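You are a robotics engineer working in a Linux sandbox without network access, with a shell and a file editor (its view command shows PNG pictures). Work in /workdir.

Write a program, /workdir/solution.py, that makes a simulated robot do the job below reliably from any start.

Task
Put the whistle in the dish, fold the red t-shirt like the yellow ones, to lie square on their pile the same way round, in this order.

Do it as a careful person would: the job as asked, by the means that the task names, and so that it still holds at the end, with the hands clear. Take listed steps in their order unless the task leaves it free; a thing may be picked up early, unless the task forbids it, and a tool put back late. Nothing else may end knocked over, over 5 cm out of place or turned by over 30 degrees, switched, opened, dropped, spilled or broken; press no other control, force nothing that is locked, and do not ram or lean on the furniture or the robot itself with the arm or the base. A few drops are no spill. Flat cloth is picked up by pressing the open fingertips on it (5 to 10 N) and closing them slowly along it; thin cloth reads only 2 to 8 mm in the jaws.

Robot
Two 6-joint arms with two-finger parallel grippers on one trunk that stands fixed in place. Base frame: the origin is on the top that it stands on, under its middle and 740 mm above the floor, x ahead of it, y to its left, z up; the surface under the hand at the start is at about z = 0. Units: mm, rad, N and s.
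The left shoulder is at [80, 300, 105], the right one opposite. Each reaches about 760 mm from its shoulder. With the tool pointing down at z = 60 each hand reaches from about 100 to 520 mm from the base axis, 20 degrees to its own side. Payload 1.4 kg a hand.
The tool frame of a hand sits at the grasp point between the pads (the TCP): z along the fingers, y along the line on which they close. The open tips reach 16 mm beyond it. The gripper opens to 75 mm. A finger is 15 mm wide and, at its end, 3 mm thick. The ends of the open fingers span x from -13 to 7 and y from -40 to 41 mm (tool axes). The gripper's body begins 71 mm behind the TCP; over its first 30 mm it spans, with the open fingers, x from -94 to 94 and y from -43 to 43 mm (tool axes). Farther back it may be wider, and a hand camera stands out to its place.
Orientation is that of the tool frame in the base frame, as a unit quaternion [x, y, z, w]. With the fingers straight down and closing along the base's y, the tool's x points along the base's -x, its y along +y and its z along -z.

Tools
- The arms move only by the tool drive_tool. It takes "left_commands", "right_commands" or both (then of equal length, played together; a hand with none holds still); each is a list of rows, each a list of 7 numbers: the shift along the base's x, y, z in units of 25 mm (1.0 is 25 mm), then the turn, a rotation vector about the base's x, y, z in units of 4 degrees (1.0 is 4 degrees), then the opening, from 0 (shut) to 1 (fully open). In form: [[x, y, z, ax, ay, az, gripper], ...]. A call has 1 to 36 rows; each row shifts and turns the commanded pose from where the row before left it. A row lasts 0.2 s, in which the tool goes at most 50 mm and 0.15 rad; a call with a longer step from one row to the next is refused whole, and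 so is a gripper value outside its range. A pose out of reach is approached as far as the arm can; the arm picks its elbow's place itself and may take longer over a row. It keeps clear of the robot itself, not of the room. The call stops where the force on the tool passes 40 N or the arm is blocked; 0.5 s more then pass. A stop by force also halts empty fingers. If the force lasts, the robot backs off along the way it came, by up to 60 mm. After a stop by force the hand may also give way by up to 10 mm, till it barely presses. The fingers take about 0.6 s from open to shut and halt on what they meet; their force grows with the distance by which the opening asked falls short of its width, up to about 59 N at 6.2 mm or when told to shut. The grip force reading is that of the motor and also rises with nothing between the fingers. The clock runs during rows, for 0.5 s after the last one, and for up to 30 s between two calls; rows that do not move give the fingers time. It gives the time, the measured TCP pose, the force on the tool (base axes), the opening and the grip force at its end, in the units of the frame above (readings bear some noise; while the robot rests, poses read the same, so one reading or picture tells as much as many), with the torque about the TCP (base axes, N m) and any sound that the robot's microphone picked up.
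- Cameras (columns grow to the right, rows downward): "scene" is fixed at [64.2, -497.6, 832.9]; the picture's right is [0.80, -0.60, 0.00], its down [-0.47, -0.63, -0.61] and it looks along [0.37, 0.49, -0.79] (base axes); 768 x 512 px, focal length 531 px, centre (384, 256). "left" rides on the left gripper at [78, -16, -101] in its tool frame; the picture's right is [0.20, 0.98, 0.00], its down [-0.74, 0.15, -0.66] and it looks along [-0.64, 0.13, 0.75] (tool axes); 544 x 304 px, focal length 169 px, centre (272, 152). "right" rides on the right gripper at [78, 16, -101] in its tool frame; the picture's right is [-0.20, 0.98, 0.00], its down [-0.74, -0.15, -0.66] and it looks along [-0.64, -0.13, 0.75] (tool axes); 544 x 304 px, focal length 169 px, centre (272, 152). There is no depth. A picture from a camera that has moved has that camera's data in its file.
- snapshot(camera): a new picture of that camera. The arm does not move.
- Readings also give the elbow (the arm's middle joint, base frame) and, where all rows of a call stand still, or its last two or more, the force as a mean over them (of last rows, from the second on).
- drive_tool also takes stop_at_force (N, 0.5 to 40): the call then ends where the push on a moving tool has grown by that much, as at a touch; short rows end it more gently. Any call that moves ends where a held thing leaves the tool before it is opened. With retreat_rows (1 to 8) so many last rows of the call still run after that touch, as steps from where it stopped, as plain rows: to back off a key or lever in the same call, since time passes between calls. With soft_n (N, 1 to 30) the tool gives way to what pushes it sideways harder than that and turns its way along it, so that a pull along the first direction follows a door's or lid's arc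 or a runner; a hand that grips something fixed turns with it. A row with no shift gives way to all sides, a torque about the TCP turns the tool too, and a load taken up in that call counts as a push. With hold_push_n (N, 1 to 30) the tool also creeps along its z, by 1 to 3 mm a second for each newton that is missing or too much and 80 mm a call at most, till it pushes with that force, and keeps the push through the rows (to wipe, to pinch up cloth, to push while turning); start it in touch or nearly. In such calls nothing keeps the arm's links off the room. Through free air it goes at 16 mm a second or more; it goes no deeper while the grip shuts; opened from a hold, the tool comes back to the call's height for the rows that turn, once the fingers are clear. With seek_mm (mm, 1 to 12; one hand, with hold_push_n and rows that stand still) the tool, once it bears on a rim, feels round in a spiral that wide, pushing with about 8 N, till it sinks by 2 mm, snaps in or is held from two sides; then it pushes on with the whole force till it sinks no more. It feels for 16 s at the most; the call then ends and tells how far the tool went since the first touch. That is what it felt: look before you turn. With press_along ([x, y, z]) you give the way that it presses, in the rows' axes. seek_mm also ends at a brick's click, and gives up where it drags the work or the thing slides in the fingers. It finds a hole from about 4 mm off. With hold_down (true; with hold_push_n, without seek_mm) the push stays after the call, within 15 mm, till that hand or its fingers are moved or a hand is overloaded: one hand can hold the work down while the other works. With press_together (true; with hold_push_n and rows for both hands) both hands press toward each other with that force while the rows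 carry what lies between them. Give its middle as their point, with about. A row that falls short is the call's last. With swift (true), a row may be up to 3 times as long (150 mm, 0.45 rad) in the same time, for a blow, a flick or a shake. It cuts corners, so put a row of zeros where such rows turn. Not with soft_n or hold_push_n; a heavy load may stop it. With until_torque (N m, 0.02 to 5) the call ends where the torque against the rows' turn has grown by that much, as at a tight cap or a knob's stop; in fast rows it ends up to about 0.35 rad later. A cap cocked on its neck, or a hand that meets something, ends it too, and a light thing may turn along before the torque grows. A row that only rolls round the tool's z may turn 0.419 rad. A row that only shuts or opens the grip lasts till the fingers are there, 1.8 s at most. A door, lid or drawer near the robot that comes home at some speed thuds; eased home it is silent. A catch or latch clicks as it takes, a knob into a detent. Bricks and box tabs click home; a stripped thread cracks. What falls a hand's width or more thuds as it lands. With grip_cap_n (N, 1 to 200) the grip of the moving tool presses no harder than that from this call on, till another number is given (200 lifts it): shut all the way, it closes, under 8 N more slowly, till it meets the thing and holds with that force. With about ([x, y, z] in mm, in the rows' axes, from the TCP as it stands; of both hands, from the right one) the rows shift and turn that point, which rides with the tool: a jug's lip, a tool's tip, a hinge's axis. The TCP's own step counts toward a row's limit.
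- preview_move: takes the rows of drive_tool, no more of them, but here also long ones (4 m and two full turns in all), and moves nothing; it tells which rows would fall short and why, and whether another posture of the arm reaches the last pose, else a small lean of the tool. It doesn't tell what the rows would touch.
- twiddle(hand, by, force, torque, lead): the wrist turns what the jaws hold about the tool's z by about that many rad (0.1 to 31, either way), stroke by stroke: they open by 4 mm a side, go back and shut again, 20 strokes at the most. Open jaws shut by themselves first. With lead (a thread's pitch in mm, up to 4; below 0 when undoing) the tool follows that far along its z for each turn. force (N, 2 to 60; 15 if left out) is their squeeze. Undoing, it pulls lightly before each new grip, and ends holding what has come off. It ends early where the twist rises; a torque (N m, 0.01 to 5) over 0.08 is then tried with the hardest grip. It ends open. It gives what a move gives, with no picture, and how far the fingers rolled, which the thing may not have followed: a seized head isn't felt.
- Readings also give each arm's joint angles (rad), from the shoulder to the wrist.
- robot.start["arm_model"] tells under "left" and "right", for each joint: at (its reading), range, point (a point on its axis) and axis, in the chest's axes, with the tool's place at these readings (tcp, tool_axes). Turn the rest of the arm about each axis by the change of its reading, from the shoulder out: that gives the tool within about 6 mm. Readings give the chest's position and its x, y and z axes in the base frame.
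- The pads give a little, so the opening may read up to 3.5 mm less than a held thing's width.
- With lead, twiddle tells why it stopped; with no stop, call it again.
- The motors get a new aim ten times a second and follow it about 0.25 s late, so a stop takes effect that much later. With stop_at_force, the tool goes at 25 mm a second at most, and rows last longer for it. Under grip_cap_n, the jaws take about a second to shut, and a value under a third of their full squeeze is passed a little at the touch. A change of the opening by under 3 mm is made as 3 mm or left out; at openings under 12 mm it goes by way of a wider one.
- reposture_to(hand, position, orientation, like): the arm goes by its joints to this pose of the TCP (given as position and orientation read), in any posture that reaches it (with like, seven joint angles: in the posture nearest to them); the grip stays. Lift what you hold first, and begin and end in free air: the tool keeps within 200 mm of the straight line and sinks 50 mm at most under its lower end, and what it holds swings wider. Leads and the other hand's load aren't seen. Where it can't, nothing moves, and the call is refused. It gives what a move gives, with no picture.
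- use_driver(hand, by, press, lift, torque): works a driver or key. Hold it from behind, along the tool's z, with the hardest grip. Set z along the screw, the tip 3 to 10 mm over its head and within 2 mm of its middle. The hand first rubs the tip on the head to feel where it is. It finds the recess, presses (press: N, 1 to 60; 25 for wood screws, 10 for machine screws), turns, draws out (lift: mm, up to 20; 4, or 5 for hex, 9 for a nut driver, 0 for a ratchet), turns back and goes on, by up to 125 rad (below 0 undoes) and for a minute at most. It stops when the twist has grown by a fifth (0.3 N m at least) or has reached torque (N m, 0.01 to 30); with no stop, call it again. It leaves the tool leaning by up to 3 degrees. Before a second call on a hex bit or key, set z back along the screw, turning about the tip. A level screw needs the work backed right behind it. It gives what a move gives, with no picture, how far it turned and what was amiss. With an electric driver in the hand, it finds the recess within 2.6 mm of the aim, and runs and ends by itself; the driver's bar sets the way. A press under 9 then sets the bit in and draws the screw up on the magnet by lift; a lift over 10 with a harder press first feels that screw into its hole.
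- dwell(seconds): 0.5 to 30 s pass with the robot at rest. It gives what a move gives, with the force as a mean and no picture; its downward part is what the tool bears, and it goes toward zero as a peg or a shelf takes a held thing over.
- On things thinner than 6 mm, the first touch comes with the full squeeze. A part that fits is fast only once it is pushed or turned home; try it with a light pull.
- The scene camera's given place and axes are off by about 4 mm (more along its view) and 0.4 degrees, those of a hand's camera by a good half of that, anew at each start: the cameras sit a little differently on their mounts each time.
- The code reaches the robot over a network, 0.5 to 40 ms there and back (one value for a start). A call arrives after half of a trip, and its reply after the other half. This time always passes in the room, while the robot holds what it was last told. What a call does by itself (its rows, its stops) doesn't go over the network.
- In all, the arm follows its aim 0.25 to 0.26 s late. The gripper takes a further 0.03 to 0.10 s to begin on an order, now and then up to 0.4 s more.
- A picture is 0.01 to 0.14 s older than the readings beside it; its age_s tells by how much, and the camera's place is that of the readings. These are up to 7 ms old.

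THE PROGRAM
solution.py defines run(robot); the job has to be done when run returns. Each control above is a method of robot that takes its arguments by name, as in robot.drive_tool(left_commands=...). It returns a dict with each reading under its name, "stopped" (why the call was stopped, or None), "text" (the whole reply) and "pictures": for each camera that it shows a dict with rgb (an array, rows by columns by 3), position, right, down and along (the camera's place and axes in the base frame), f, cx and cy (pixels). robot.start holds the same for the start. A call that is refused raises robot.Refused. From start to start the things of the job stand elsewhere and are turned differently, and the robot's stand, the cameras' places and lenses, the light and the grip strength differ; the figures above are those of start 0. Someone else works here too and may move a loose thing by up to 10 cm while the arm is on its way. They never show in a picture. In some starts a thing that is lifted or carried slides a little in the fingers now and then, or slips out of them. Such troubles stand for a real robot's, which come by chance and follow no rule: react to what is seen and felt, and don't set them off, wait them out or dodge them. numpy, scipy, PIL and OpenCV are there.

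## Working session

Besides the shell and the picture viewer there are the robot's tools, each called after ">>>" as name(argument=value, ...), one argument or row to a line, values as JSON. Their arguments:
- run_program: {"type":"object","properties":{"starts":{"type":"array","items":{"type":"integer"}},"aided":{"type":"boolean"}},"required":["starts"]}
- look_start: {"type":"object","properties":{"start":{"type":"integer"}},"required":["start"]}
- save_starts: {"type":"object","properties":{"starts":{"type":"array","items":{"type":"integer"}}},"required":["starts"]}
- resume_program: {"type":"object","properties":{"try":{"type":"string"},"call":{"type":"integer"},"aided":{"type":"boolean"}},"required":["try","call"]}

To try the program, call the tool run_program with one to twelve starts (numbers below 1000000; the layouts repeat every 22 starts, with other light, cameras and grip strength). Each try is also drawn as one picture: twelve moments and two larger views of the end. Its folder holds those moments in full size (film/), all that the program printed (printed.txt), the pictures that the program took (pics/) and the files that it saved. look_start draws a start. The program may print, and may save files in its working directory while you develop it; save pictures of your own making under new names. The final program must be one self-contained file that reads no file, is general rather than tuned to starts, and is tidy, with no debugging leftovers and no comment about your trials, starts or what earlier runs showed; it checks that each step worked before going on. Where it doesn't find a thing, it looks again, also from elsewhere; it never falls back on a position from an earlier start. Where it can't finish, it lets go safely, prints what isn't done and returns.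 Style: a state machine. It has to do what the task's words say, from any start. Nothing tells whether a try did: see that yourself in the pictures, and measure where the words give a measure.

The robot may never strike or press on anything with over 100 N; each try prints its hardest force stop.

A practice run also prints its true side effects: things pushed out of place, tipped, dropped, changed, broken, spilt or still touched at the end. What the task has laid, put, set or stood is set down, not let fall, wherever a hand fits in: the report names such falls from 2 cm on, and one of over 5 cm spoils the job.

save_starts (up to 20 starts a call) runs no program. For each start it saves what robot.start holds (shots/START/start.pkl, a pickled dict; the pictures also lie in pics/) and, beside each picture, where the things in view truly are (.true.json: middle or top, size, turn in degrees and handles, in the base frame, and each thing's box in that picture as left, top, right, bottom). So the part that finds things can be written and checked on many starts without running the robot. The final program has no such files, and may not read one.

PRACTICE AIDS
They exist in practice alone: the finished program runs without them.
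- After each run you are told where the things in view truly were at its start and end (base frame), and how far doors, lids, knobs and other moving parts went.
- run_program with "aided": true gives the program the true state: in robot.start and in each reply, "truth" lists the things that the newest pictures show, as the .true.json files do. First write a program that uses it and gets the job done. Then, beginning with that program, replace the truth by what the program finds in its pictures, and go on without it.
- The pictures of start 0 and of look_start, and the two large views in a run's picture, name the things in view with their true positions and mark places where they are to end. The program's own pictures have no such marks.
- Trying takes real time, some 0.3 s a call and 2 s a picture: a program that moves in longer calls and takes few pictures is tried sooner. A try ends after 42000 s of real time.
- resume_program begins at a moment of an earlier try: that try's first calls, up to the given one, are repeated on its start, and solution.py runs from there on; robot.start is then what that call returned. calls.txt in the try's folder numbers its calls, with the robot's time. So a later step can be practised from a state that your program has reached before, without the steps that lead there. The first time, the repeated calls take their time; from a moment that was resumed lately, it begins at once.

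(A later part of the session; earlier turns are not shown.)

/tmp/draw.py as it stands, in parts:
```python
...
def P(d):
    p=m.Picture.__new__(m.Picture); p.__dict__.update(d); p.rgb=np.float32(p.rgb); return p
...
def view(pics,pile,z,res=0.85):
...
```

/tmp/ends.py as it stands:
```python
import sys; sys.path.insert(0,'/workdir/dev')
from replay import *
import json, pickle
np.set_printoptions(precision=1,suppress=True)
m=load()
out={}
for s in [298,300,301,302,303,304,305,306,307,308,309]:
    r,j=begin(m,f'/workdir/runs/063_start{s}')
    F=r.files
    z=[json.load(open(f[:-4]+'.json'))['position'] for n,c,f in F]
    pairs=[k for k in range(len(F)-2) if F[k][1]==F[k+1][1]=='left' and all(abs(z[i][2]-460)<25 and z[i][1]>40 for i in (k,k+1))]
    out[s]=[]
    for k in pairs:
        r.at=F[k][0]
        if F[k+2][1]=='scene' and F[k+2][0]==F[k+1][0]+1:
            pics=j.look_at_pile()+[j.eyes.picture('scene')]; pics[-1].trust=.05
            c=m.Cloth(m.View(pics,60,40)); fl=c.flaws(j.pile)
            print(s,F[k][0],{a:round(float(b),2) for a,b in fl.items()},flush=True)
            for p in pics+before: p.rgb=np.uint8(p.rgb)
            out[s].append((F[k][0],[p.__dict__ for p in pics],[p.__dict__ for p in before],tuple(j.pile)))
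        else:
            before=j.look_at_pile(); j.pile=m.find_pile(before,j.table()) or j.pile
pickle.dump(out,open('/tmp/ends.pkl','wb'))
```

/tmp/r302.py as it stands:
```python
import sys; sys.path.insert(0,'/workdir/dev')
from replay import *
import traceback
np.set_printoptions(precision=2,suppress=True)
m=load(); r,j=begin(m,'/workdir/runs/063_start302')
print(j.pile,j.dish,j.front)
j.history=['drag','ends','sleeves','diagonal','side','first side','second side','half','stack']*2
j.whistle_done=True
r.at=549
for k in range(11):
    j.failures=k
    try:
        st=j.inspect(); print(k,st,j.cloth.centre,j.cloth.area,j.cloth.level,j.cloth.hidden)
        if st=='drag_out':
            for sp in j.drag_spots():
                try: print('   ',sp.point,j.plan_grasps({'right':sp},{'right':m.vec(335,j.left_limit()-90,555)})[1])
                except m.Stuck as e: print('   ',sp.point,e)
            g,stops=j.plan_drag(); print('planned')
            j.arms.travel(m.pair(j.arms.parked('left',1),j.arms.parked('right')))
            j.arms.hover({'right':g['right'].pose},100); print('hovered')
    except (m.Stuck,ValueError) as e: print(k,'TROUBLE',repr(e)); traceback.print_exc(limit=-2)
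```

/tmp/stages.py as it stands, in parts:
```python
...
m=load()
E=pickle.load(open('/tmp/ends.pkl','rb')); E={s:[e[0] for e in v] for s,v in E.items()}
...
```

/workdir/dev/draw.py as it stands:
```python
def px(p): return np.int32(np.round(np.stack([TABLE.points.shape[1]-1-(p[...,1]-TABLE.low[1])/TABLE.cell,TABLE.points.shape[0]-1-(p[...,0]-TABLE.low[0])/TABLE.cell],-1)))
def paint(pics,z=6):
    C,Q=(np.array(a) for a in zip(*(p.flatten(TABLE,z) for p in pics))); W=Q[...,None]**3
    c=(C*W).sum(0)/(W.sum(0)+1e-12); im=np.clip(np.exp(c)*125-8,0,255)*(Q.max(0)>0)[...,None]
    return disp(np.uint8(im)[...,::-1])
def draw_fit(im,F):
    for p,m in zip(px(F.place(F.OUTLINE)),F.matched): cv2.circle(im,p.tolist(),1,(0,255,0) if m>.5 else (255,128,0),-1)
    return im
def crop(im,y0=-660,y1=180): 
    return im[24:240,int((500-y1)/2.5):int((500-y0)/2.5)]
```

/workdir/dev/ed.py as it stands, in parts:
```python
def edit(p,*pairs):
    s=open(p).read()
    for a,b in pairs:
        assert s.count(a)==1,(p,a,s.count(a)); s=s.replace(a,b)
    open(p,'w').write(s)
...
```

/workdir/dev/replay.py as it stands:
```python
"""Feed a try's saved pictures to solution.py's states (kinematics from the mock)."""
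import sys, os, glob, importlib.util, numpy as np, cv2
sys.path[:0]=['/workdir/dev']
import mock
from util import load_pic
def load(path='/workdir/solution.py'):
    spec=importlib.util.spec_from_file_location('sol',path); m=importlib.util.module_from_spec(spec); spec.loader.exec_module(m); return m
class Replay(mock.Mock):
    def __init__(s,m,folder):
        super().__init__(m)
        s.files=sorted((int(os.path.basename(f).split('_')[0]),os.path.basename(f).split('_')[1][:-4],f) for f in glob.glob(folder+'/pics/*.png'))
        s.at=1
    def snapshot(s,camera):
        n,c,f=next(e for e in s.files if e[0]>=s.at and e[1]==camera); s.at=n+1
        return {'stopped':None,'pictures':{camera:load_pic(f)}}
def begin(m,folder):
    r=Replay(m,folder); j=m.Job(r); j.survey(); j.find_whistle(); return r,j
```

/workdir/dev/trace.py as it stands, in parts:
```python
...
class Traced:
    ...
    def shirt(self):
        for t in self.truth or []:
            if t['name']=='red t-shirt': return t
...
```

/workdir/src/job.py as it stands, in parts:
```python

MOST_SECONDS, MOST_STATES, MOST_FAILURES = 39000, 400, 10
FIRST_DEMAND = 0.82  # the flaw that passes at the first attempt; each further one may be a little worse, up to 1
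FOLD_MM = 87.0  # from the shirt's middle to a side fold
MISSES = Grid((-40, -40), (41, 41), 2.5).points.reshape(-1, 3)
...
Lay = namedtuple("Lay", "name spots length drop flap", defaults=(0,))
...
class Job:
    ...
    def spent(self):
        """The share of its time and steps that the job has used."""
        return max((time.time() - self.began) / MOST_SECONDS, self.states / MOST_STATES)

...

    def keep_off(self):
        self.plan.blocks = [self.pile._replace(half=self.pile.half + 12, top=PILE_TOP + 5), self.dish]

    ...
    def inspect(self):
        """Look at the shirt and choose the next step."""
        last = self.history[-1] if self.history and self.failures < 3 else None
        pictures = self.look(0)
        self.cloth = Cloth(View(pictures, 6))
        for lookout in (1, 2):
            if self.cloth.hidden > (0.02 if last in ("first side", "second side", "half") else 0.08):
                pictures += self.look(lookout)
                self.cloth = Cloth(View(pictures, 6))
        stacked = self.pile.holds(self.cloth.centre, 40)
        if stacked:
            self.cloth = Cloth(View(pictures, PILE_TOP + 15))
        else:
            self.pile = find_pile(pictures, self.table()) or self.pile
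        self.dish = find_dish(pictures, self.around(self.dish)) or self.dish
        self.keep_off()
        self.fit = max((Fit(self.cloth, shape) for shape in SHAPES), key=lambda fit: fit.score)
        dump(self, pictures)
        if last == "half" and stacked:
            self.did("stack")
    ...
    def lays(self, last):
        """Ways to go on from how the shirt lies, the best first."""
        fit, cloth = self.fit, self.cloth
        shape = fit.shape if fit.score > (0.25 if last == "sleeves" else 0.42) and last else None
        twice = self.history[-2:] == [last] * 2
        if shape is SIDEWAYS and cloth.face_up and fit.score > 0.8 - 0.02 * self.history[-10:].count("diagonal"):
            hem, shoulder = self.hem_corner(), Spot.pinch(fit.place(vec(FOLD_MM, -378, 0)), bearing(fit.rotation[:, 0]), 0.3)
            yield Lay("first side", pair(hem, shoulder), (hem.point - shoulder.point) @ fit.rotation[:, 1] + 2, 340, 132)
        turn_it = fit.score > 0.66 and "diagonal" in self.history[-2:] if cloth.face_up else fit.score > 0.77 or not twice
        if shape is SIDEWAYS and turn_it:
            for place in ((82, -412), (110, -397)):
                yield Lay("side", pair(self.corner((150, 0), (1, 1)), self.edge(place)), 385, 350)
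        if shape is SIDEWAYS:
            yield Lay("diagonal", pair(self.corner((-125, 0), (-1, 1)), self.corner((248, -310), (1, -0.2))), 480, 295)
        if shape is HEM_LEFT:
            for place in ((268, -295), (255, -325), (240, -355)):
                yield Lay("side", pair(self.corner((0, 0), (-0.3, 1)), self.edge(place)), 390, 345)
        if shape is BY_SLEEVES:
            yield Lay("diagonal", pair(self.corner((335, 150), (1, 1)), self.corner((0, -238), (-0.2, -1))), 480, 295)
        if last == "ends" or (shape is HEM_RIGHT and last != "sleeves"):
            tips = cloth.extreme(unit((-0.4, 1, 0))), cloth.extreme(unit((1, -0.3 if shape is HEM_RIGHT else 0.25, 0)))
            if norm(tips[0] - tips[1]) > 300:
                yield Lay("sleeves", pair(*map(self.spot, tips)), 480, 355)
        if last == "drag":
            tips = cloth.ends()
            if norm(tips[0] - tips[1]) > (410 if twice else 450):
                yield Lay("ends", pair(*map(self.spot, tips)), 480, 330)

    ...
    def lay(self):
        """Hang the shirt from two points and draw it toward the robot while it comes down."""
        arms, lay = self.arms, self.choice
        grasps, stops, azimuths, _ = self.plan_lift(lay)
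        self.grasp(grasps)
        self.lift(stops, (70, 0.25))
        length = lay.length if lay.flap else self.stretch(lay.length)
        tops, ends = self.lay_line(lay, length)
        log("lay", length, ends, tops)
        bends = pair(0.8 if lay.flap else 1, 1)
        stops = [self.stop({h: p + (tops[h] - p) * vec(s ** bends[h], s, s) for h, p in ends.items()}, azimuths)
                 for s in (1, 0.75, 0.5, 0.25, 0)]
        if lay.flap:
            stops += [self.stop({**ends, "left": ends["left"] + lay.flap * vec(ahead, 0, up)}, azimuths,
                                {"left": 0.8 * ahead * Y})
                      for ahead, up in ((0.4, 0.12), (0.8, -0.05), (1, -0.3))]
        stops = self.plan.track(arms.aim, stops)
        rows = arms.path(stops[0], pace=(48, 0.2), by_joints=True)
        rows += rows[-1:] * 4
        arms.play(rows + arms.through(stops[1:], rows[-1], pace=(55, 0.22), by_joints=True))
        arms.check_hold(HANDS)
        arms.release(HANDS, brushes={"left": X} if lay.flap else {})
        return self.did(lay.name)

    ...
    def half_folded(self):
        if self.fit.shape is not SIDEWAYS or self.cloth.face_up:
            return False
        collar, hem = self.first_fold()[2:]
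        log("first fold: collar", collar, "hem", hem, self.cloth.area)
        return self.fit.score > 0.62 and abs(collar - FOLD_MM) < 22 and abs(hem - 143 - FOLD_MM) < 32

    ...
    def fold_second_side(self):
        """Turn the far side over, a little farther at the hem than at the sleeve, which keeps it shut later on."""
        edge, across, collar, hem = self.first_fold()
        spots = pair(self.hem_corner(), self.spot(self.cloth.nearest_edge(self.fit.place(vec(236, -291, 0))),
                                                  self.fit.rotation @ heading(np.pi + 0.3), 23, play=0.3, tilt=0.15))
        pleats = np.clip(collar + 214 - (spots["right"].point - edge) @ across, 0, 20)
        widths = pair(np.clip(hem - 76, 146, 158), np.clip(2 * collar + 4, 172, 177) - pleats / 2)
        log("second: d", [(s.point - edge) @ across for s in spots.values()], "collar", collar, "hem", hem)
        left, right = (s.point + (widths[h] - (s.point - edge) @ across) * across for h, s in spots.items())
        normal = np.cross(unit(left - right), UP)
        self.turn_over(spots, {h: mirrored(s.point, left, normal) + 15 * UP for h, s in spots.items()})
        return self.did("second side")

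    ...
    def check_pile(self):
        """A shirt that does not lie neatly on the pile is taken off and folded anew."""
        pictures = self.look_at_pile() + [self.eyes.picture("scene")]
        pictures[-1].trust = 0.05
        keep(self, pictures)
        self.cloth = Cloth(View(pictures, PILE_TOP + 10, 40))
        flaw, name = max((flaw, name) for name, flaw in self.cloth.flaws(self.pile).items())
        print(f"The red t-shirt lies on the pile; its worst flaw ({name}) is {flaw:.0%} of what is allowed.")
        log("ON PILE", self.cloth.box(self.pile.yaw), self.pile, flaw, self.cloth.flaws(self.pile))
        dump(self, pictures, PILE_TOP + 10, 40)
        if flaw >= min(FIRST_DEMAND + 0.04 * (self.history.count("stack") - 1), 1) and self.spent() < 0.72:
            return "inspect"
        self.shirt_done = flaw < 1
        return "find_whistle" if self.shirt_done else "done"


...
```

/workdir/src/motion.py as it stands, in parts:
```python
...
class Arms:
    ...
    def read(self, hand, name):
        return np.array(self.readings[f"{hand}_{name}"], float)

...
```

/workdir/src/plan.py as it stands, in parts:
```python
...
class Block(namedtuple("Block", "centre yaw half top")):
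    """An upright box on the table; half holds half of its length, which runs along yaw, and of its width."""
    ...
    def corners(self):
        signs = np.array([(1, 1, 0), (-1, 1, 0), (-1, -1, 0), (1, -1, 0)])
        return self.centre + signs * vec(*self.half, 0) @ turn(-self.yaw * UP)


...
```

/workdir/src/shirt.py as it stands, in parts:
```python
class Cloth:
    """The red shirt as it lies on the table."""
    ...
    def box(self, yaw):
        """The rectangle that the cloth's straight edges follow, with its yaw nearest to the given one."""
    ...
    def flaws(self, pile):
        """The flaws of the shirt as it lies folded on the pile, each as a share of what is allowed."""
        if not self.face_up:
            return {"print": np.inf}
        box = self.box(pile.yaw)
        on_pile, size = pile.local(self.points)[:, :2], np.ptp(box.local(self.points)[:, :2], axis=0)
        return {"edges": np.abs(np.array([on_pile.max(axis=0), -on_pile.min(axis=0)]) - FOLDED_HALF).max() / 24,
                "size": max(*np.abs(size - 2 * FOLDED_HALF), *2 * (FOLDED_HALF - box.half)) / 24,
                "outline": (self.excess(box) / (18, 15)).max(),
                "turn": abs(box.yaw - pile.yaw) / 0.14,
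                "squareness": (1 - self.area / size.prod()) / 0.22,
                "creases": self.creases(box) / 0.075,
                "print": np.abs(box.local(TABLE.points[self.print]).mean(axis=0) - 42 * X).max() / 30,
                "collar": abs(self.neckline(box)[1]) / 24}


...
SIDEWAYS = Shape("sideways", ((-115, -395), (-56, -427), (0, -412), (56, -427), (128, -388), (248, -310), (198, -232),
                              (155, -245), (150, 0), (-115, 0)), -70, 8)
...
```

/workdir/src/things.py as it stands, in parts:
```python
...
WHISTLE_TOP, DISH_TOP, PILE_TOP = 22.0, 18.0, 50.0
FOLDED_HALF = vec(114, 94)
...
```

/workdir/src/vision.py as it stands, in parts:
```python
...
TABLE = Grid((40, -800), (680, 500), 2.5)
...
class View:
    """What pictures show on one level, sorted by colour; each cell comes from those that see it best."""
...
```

```bash
cd /workdir; cat dev/mk.sh dev/final.py dev/ed.py; ls dev; ls -la --time-style=full-iso runs/063_start299 runs/063_start299/* | head -20; cat dev/trace.py 2>/dev/null | head -90
```

```text
#!/bin/bash
cd /workdir; cat src/base.py src/plan.py src/motion.py src/vision.py src/things.py src/shirt.py src/job.py dev/armmodel.py dev/trace.py "$@" > solution.py
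import re
s=''.join(open(f'/workdir/src/{n}.py').read() for n in 'base plan motion vision things shirt job'.split())
s='\n'.join(l for l in s.split('\n') if not re.match(r'\s*(log|dump|peek|poses|keep)\(',l))
def sub(a,b,n=1):
    global s
    assert s.count(a)==n,(a,s.count(a)); s=s.replace(a,b)
sub("keep(self, self.look_at_pile())","self.look_at_pile()")
sub("Job(Traced(robot))","Job(robot)")
sub(" as trouble:",":")
sub("self.matched","matched",2); sub("self.odd","odd",2)
sub("grasps, cost = self.plan_grasps(spots, *later)","grasps = self.plan_grasps(spots, *later)[0]",2)
sub("""            cost = self.plan_lift(lay)[-1]
        except Stuck:
            cost = np.inf
        return cost < 3.5
""","""            return self.plan_lift(lay)[-1] < 3.5
        except Stuck:
            return False
""")
head='''"""Puts the whistle in the dish, then folds the red t-shirt and lays it on the pile of yellow ones.

The states (see Job):
    survey -> find_whistle -> pick_whistle -> place_whistle -> find_whistle -> inspect
    inspect -> drag_out | lay | fold_second_side | fold_in_half -> inspect
    inspect -> stack -> check_pile -> find_whistle -> done, or back to inspect

Units are mm, rad and N, in the base frame.
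"""
'''
open('/workdir/solution.py','w').write(head+s)
def edit(p,*pairs):
    s=open(p).read()
    for a,b in pairs:
        assert s.count(a)==1,(p,a,s.count(a)); s=s.replace(a,b)
    open(p,'w').write(s)
def between(p,a,b,new):
    s=open(p).read(); i=s.index(a); j=s.index(b,i) if b else len(s); open(p,'w').write(s[:i]+new+s[j:])
armmodel.py
ba.py
ba2.py
ba3.py
balls.pkl
bite.py
blank.py
brief.sh
chain.py
coll.py
costmap.py
costmap2.py
cover.py
draw.py
drg.py
drg2.py
ed.py
exp2.py
exp3.py
exp4.py
exp5.py
exp5lib.py
exp6.py
exp7.py
exp7lib.py
exp8.py
exp9.py
explib.py
final.py
firsts.py
fit2.py
fit3.py
fitcaps.py
full.py
gaps.py
gaps2.py
gauge.py
grips.py
halfs.py
hang.py
hemg.py
hemg2.py
hov.py
hov2.py
job_038.py
job_039.py
late.py
lib.py
lk.py
looks.py
m0.png
m1.png
m3.sh
mk.sh
mock.py
montage.py
off.py
old
over.py
overlay.py
peeks.py
picno.py
piles.py
pk.py
pv.py
rel.py
replay.py
res.py
res.sh
rlean.py
sec2.py
secd.py
see.sh
show.py
side.py
skew.py
smooth.py
snaps.py
splay.py
stackpics.py
stk.py
stk2.py
story.py
t_fit.py
t_reg.py
tops.py
trace.py
tru.py
tsize.py
unreg.py
util.py
views.py
views2.py
views3.py
views4.py
widths.py
wset.py
wtest.py
yel.py
z.png
-rw-r--r-- 1 agent agent   602 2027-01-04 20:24:04.818367695 +0000 runs/063_start299/printed.txt
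-rw-r--r-- 1 agent agent 92017 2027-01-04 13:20:25.298421349 +0000 runs/063_start299/solution.py

runs/063_start299:
total 320
drwxr-xr-x   4 agent agent   4096 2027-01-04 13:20:25.600714388 +0000 .
drwxr-xr-x 257 agent agent  12288 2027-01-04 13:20:26.232714411 +0000 ..
drwxr-xr-x   2 agent agent 135168 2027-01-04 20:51:29.829981177 +0000 .link
drwxr-xr-x   2 agent agent  69632 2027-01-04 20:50:23.493177831 +0000 pics
-rw-r--r--   1 agent agent    602 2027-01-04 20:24:04.818367695 +0000 printed.txt
-rw-r--r--   1 agent agent  92017 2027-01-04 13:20:25.298421349 +0000 solution.py

runs/063_start299/pics:
total 279912
drwxr-xr-x 2 agent agent  69632 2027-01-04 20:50:23.493177831 +0000 .
drwxr-xr-x 4 agent agent   4096 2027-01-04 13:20:25.600714388 +0000 ..
-rw-r--r-- 1 agent agent    196 1970-01-01 00:00:00.000000000 +0000 000_left.json
-rw-r--r-- 1 agent agent 205907 1970-01-01 00:00:00.000000000 +0000 000_left.png
-rw-r--r-- 1 agent agent    198 1970-01-01 00:00:00.000000000 +0000 000_right.json
-rw-r--r-- 1 agent agent 204256 1970-01-01 00:00:00.000000000 +0000 000_right.png

# ---- development only: logs every call and saves the readings with each picture
import time as _time, builtins as _b, json as _json, pickle as _pickle
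_LOG=[]
def log(*a):
    if not _LOG: _LOG.append(open('log.txt','w'))
    _b.print(*map(_fmt,a),file=_LOG[0],flush=True)
def _fmt(v):
    if isinstance(v,Block): return f"<{v.centre[0]:.0f},{v.centre[1]:.0f} {np.degrees(v.yaw):.0f}d {2*v.half[0]:.0f}x{2*v.half[1]:.0f}>"
    if isinstance(v,dict): return '{'+' '.join(f'{k}:{_fmt(x)}' for k,x in v.items())+'}'
    if isinstance(v,(list,tuple,np.ndarray)): return '['+','.join(_fmt(x) for x in v)+']'
    if isinstance(v,(float,np.floating)): return f'{v:.0f}' if abs(v)>=20 or np.isinf(v) or v==round(v) else f'{v:.2f}'
    return str(v)
class Traced:
    def __init__(self,robot):
        self.r=robot; self.start=dict(robot.start); self.Refused=robot.Refused; self.w0=_time.time(); self.n=0; self.shots=0
        if 'left_position' not in self.start: self.start.update(robot.dwell(seconds=0.5))
        self.start.setdefault('arm_model',ARM_MODEL); self.last=self.start; self.truth=self.start.get('truth')
    def __getattr__(self,name):
        def call(**k):
            r=getattr(self.r,name)(**k); self.n+=1
            if r.get('truth'): self.truth=r['truth']
            if name=='preview_move':
                if 'short' in r['text']: log('   preview:',r['text'].replace('\n',' / ')[:200])
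            elif name=='snapshot':
                self.shots+=1
                _json.dump({k_:v for k_,v in self.last.items() if k_ not in ('pictures','text','arm_model','truth')}|{'truth':self.truth,'camera':k['camera']},open(f'state_{self.shots:03d}.json','w'))
                s=self.shirt()
                log(f"[{self.n}] snap {self.shots} {k['camera']}",{a:s[a] for a in ('own_corners','neck','lies_open','top_z') if a in s} if s and k['camera']=='scene' else '')
            else:
                self.last=r; hs=[h for h in HANDS if h+'_commands' in k] or HANDS
                extra=[l[:160] for l in r['text'].split('\n') if not l.startswith(('left_','right_','time','chest')) and 'joints allow' not in l]
                log(f"[{self.n}] w{_time.time()-self.w0:.0f} t{r['time']}",*[f"| {h[0]} {np.round(r[h+'_position']).astype(int).tolist()} F{np.round(r[h+'_force']).astype(int).tolist()} w{r[h+'_gripper_width']} g{r[h+'_grip_force']:.0f}" for h in hs],r['stopped'] or '',*extra)
            return r
        return call
    def shirt(self):
        for t in self.truth or []:
            if t['name']=='red t-shirt': return t
MOST_SECONDS=6800; FIRST_DEMAND=0
def variant(job):
    return ''
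def peek(job):
    log('PEEK',job.robot.shots+1)
    n=job.robot.shots+1; P={c:job.robot.snapshot(camera=c)['pictures'][c] for c in ('scene',)+HANDS}
    for p in P.values(): p['rgb']=cv2.imencode('.jpg',np.uint8(p['rgb']),[1,97])[1]
    _pickle.dump(dict(pics=P,pile=tuple(job.pile),neutral=job.eyes.neutral,readings={k:v for k,v in job.arms.readings.items() if k.startswith(HANDS)}),open(f'peek_{n:03d}.pkl','wb'))
def keep(job,pictures):
    job.kept=getattr(job,'kept',0)+1
    _pickle.dump(dict(pics=[{**vars(p),'rgb':np.uint8(p.rgb)} for p in pictures],truth=job.robot.truth,pile=tuple(job.pile),history=list(job.history)),open(f'over_{job.kept:02d}.pkl','wb'))
    return pictures
def dump(job,pictures,z=6,choosy=3):
    C,Q=(np.array(a) for a in zip(*(p.flatten(TABLE,z) for p in pictures))); W=(Q/(Q.max(0)+1e-9))[...,None]**choosy
    c=(C*W).sum(0)/(W.sum(0)+1e-12); im=np.uint8(np.clip(np.exp(c)*125-8,0,255)*(Q.max(0)>0)[...,None])
    job.dumps=getattr(job,'dumps',0)+1; f=job.fit; s=job.robot.shirt()
    _pickle.dump(dict(im=im,colours=np.float16(c),quality=np.float16(Q.max(0)),history=list(job.history),failures=job.failures,truth=job.robot.truth,call=job.robot.n,
        outline=f.place(f.shape.outline),matched=f.matched,score=f.score,shape=f.shape.name,pile=tuple(job.pile),dish=tuple(job.dish),front=job.front,errors=job.eyes.errors,grain=np.float16(job.eyes.grain),weight=job.eyes.weight>0),open(f'look_{job.dumps:02d}.pkl','wb'))
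    log('LOOK',job.dumps,'call',job.robot.n,job.history[-1:],f'{f.shape.name} {f.score:.2f} area {job.cloth.area:.0f} print {job.cloth.print.sum()*6.25:.0f} hidden {job.cloth.hidden:.2f} trust',[p.trust for p in pictures])

def poses(stops):
    for st in stops: log('     ',*[f"{h[0]} {_fmt(p.tip.round())} z{_fmt(p.axes[:,2].round(1))} y{_fmt(p.axes[:,1].round(1))}" for h,p in st.items()])
def where():
    import traceback,sys
    tb=sys.exc_info()[2]; names=[f.name for f in traceback.extract_tb(tb)][2:]
    while tb.tb_next: tb=tb.tb_next
    v=tb.tb_frame.f_locals
    return '@'+'>'.join(n for n in names if n[0]!='<')+(f" {v['hand']} {_fmt(np.reshape(v['positions'],(-1,3))[0])} {_fmt(v['axes'][0].T.round(1))}" if 'positions' in v else '')
```

```bash
cd /workdir; cat runs/063_start299/printed.txt; ls runs/063_start299/pics/*.png | xargs -n1 basename | sort -n | tail -5; ls runs/063_start299/pics/*.png | wc -l; ls -la --time-style=full-iso -t runs/063_start299/.link | head -5; df -h /workdir /tmp; du -sh runs; du -sh runs/063_start29[89]
```

```text
The red t-shirt lies on the pile; its worst flaw (creases) is 88% of what is allowed.
The red t-shirt lies on the pile; its worst flaw (creases) is 157% of what is allowed.
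The red t-shirt lies on the pile; its worst flaw (creases) is 138% of what is allowed.
The red t-shirt lies on the pile; its worst flaw (size) is 113% of what is allowed.
The red t-shirt lies on the pile; its worst flaw (creases) is 107% of what is allowed.
The red t-shirt lies on the pile; its worst flaw (size) is 168% of what is allowed.
The red t-shirt lies on the pile; its worst flaw (outline) is 104% of what is allowed.
2522_right.png
2530_scene.png
2531_left.png
2532_right.png
2534_right.png
905
total 20668
drwxr-xr-x 2 agent agent 135168 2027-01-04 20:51:29.829981177 +0000 .
-rw-r--r-- 1 agent agent   1794 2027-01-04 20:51:29.829981177 +0000 call2505
-rw-r--r-- 1 agent agent   1109 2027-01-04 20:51:08.784113472 +0000 call2504
-rw-r--r-- 1 agent agent    472 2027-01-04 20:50:57.086274729 +0000 call2503
Filesystem      Size  Used Avail Use% Mounted on
/dev/vda        252G   17G   65G  20% /
/dev/vda        252G   17G   65G  20% /
13G	runs
273M	runs/063_start298
294M	runs/063_start299
```

```bash
cd /workdir; export PYTHONDONTWRITEBYTECODE=1; cp /tmp/ends.pkl /tmp/ends063.pkl; cp /tmp/R.npy /tmp/R063.npy; sed -i 's/for s in \[298,300,301,302,303,304,305,306,307,308,309\]/for s in map(int,sys.argv[1:])/' /tmp/ends.py; python3 /tmp/ends.py 299; python3 /tmp/stages.py 299; cp /tmp/s1.png /tmp/s1_063.png; cp /tmp/s2.png /tmp/s2_063.png; sed -i 's/^ims+=.*/ims+=[0*ims[0]]*(42-len(ims))/' /tmp/draw3.py; python3 /tmp/draw3.py 2>/dev/null | head -10
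cat > /tmp/d4.py <<'EOF'
exec(open('/tmp/draw.py').read().split("if __name__")[0])
ims=[view([P(p) for p in pics],m.Block(*pile),60,.945)[:350] for n,pics,before,pile in E[299]]; ims.append(0*ims[0])
a=cv2.imread('/tmp/s0.png')[:,:770]
cv2.imwrite('/tmp/a.png',np.hstack([a,np.vstack(ims[:4]),np.vstack(ims[4:])]))
EOF
python3 /tmp/d4.py
```

```text
299 326 {'edges': 0.6, 'size': 0.77, 'outline': 0.84, 'turn': 0.35, 'squareness': 0.69, 'creases': 0.88, 'print': 0.72, 'collar': 0.42}
299 775 {'edges': 0.52, 'size': 0.97, 'outline': 0.52, 'turn': 0.03, 'squareness': 0.5, 'creases': 1.57, 'print': 1.23, 'collar': 0.42}
299 1447 {'edges': 0.87, 'size': 1.07, 'outline': 0.84, 'turn': 0.22, 'squareness': 0.72, 'creases': 1.37, 'print': 0.74, 'collar': 0.62}
299 1756 {'edges': 0.65, 'size': 1.13, 'outline': 0.77, 'turn': 0.55, 'squareness': 0.7, 'creases': 0.93, 'print': 0.37, 'collar': 0.42}
299 1954 {'edges': 0.87, 'size': 0.82, 'outline': 0.4, 'turn': 0.47, 'squareness': 0.53, 'creases': 1.08, 'print': 0.24, 'collar': 0.31}
299 2139 {'edges': 0.8, 'size': 1.61, 'outline': 1.1, 'turn': 0.18, 'squareness': 0.83, 'creases': 1.39, 'print': 0.15, 'collar': 0.31}
299 2355 {'edges': 0.53, 'size': 0.75, 'outline': 1.04, 'turn': 0.03, 'squareness': 0.68, 'creases': 0.69, 'print': 0.32, 'collar': 0.21}
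299 [[234, 248, 265, 290], [678, 691, 712, 741], [1354, 1367, 1384, 1413], [1664, 1677, 1697, 1722], [1867, 1880, 1896, 1920], [2043, 2056, 2076, 2105], [2264, 2277, 2297, 2321]]
[299 326  76  72 219 428 177 192 184 175 169 152   8 219 197 205   6 184 207  13  88]
[299 775  66  85 225 410 173 168 177 171 172 161   5 217 196 205   6 201 211   8 157]
[ 299 1447   72   74  239  424  170  167  171  171  173  155    4  211  189  198    5  194  214   13  137]
[ 299 1756   86   83  235  426  177  174  179  179  176  164    2  221  193  200    5  199  215   12  113]
[ 299 1954   84   83  236  425  171  180  176  169  162  149    9  222  191  198    5  196  208    6  108]
[ 299 2139   81   90  228  421  174  178  181  173  173  155    6  216  185  196    8  204  227   17  161]
[ 299 2355   85   84  241  423  167  162  169  169  164  162    4  225  183  191    6  180  206   16  104]
s n score collar hem | L W w-160 w-80 w0 w80 w180 exc | L W ptp exc | W ptp exc flaw
[ 299 1756   81   83  235  424  173  174  177  171  172  155    5  219  191  198    6  196  211   13  113]
[  0 688   7   6   7   6   4   9   5   3   5   5   2   4   5   5   1   8   7   4  26]
```

View /tmp/a.png

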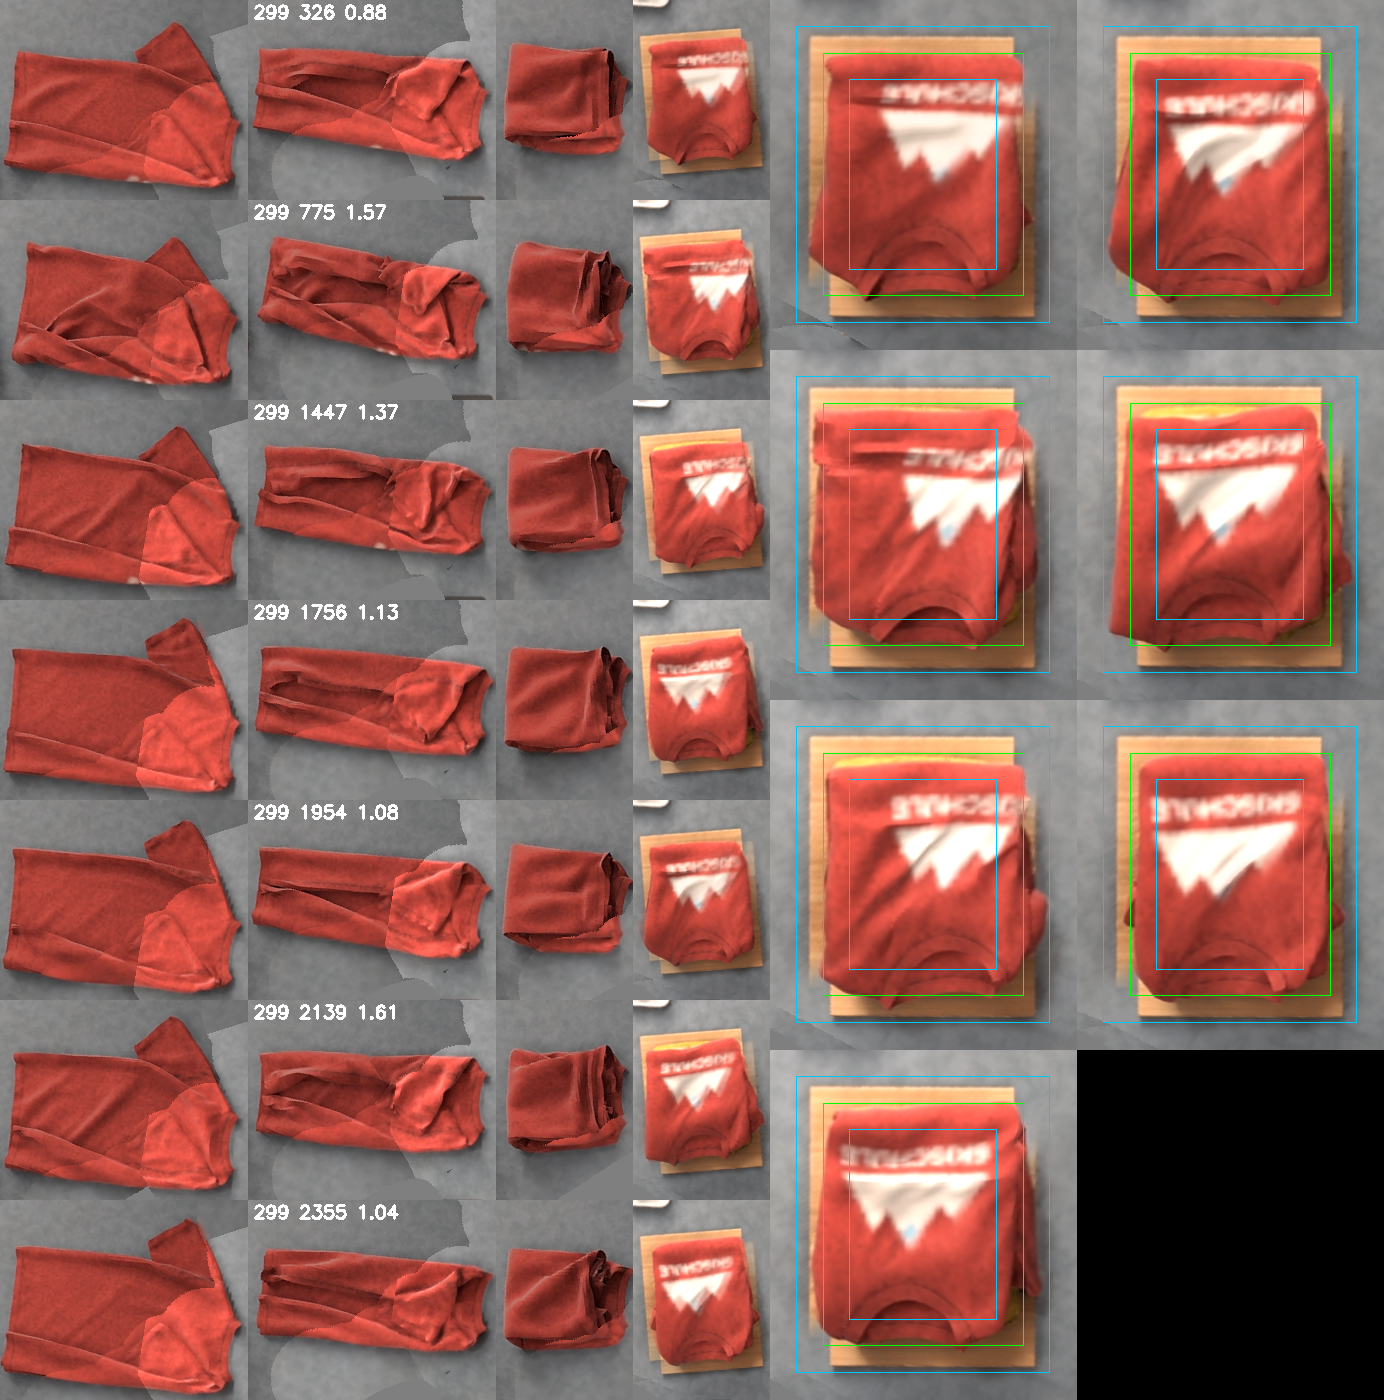

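```bash
cd /workdir; export PYTHONDONTWRITEBYTECODE=1; PYTHONPATH=dev python3 - <<'EOF'
from ed import *
edit('src/job.py',
("""MOST_SECONDS, MOST_STATES, MOST_FAILURES = 39000, 400, 10
FIRST_DEMAND = 0.82  # the flaw that passes at the first attempt; each further one may be a little worse, up to 1
""","""MOST_SECONDS, MOST_STATES, MOST_FAILURES = 26000, 270, 10
LAST_REFOLD = 0.77  # the share of the time and steps after which no new fold is begun
FIRST_DEMAND = 0.82  # the flaw that passes at first; by the last fold it has grown to 1
"""),
("""    def keep_off(self):
""","""    def shirt(self, view):
        \"\"\"The shirt in a view. What is red beyond the pile belongs to the room.\"\"\"
        view.red &= TABLE.points[..., 1] < self.pile.corners()[:, 1].max() + 45
        return Cloth(view)

    def keep_off(self):
"""),
("""        self.cloth = Cloth(View(pictures, 6))
        for""","""        self.cloth = self.shirt(View(pictures, 6))
        for"""),
("                self.cloth = Cloth(View(pictures, 6))","                self.cloth = self.shirt(View(pictures, 6))"),
("Cloth(View(pictures, PILE_TOP + 15))","self.shirt(View(pictures, PILE_TOP + 15))"),
("Cloth(View(pictures, PILE_TOP + 10, 40))","self.shirt(View(pictures, PILE_TOP + 10, 40))"),
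("""        if shape is SIDEWAYS:
            yield Lay("diagonal\"""","""        if shape is SIDEWAYS and "drag" in self.history[-6:]:  # a twist that lasts longer needs a fresh start
            yield Lay("diagonal\""""),
("""{"left": 0.8 * ahead * Y})
                      for ahead, up in ((0.4, 0.12), (0.8, -0.05), (1, -0.3))]""","""{"left": 0.7 * ahead * Y})
                      for ahead, up in ((0.45, 0.14), (0.92, -0.03), (1.15, -0.3))]"""),
("abs(hem - 143 - FOLD_MM) < 32","abs(hem - 138 - FOLD_MM) < 30"),
("np.clip(hem - 76, 146, 158), np.clip(2 * collar + 4, 172, 177)","np.clip(hem - 78, 143, 154), np.clip(2 * collar + 2, 168, 173)"),
("""        if flaw >= min(FIRST_DEMAND + 0.04 * (self.history.count("stack") - 1), 1) and self.spent() < 0.72:
""","""        lateness = self.spent() / LAST_REFOLD
        if lateness < 1 and flaw >= FIRST_DEMAND + (1 - FIRST_DEMAND) * lateness ** 2:
"""))
edit('src/shirt.py',("*2 * (FOLDED_HALF - box.half)) / 24","*2 * (FOLDED_HALF - 3 - box.half)) / 24"))
EOF
python3 dev/final.py; python3 /tmp/r302.py 2>&1 | head -20; PILE=285,215 STATES=29 python3 dev/mock.py | tail; PILE=290,283 STATES=29 python3 dev/mock.py | tail
```

```text
Traceback (most recent call last):
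  File "/workdir/solution.py", line 524, in hover
    self.travel(*self.plan.track(poses, [{h: p._replace(position=p.position + z * UP) for h, p in poses.items()}
    ~~~~~~~~~~~^^^^^^^^^^^^^^^^^^^^^^^^^^^^^^^^^^^^^^^^^^^^^^^^^^^^^^^^^^^^^^^^^^^^^^^^^^^^^^^^^^^^^^^^^^^^^^^^^
  File "/workdir/solution.py", line 517, in travel
    raise Stuck("the arms have no room")
sol.Stuck: the arms have no room
Block(centre=array([293.68, 241.02,   0.  ]), yaw=np.float64(-0.04758309867060895), half=array([107.5 ,  93.41]), top=50.0) Block(centre=array([519.97, 293.88,   0.  ]), yaw=np.float64(-1.3633000919134943), half=array([50.76, 36.53]), top=18.0) 579.5
0 drag_out [302.63 243.59   0.  ] 32325.0 65.0 0.04918032786885246
    [220.  297.5  50. ] 1.2639098069124823
    [367.5 192.5  50. ] 0.8860892972219965
    [370.  292.5  50. ] a place is out of reach
    [220.  297.5  50. ] 1.2639098069124823
planned
0 TROUBLE Stuck('the arms have no room')
1 drag_out [300.39 242.48   0.  ] 33212.5 65.0 0.09606986899563319
    [365.  192.5  50. ] 0.8860495187562911
    [370.  292.5  50. ] a place is out of reach
MOCK step 10 call 162: arms 67 (row 0/14) pile 90 self 10
The red t-shirt lies on the pile; its worst flaw (collar) is 208% of what is allowed.
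Not done: the red t-shirt does not lie neatly folded on the pile.
The red t-shirt lies on the pile; its worst flaw (collar) is 208% of what is allowed.
Not done: the red t-shirt does not lie neatly folded on the pile.
```

```bash
cd /workdir; export PYTHONDONTWRITEBYTECODE=1; python3 /tmp/r302.py 2>/dev/null | grep -c hovered; cp solution.py dev/old/solution_064_final.py; cp -r src dev/old/src_064; sed -i 's/^MOST_SECONDS=6800; FIRST_DEMAND=0/MOST_SECONDS=8000; LAST_REFOLD=0.66; FIRST_DEMAND=-9/' dev/trace.py; bash dev/mk.sh; PILE=285,215 STATES=29 python3 dev/mock.py | tail -3
```

```text
10
MOCK step 10 call 165: arms 67 (row 0/14) pile 90 self 10
The red t-shirt lies on the pile; its worst flaw (collar) is 208% of what is allowed.
Not done: the red t-shirt does not lie neatly folded on the pile.
```

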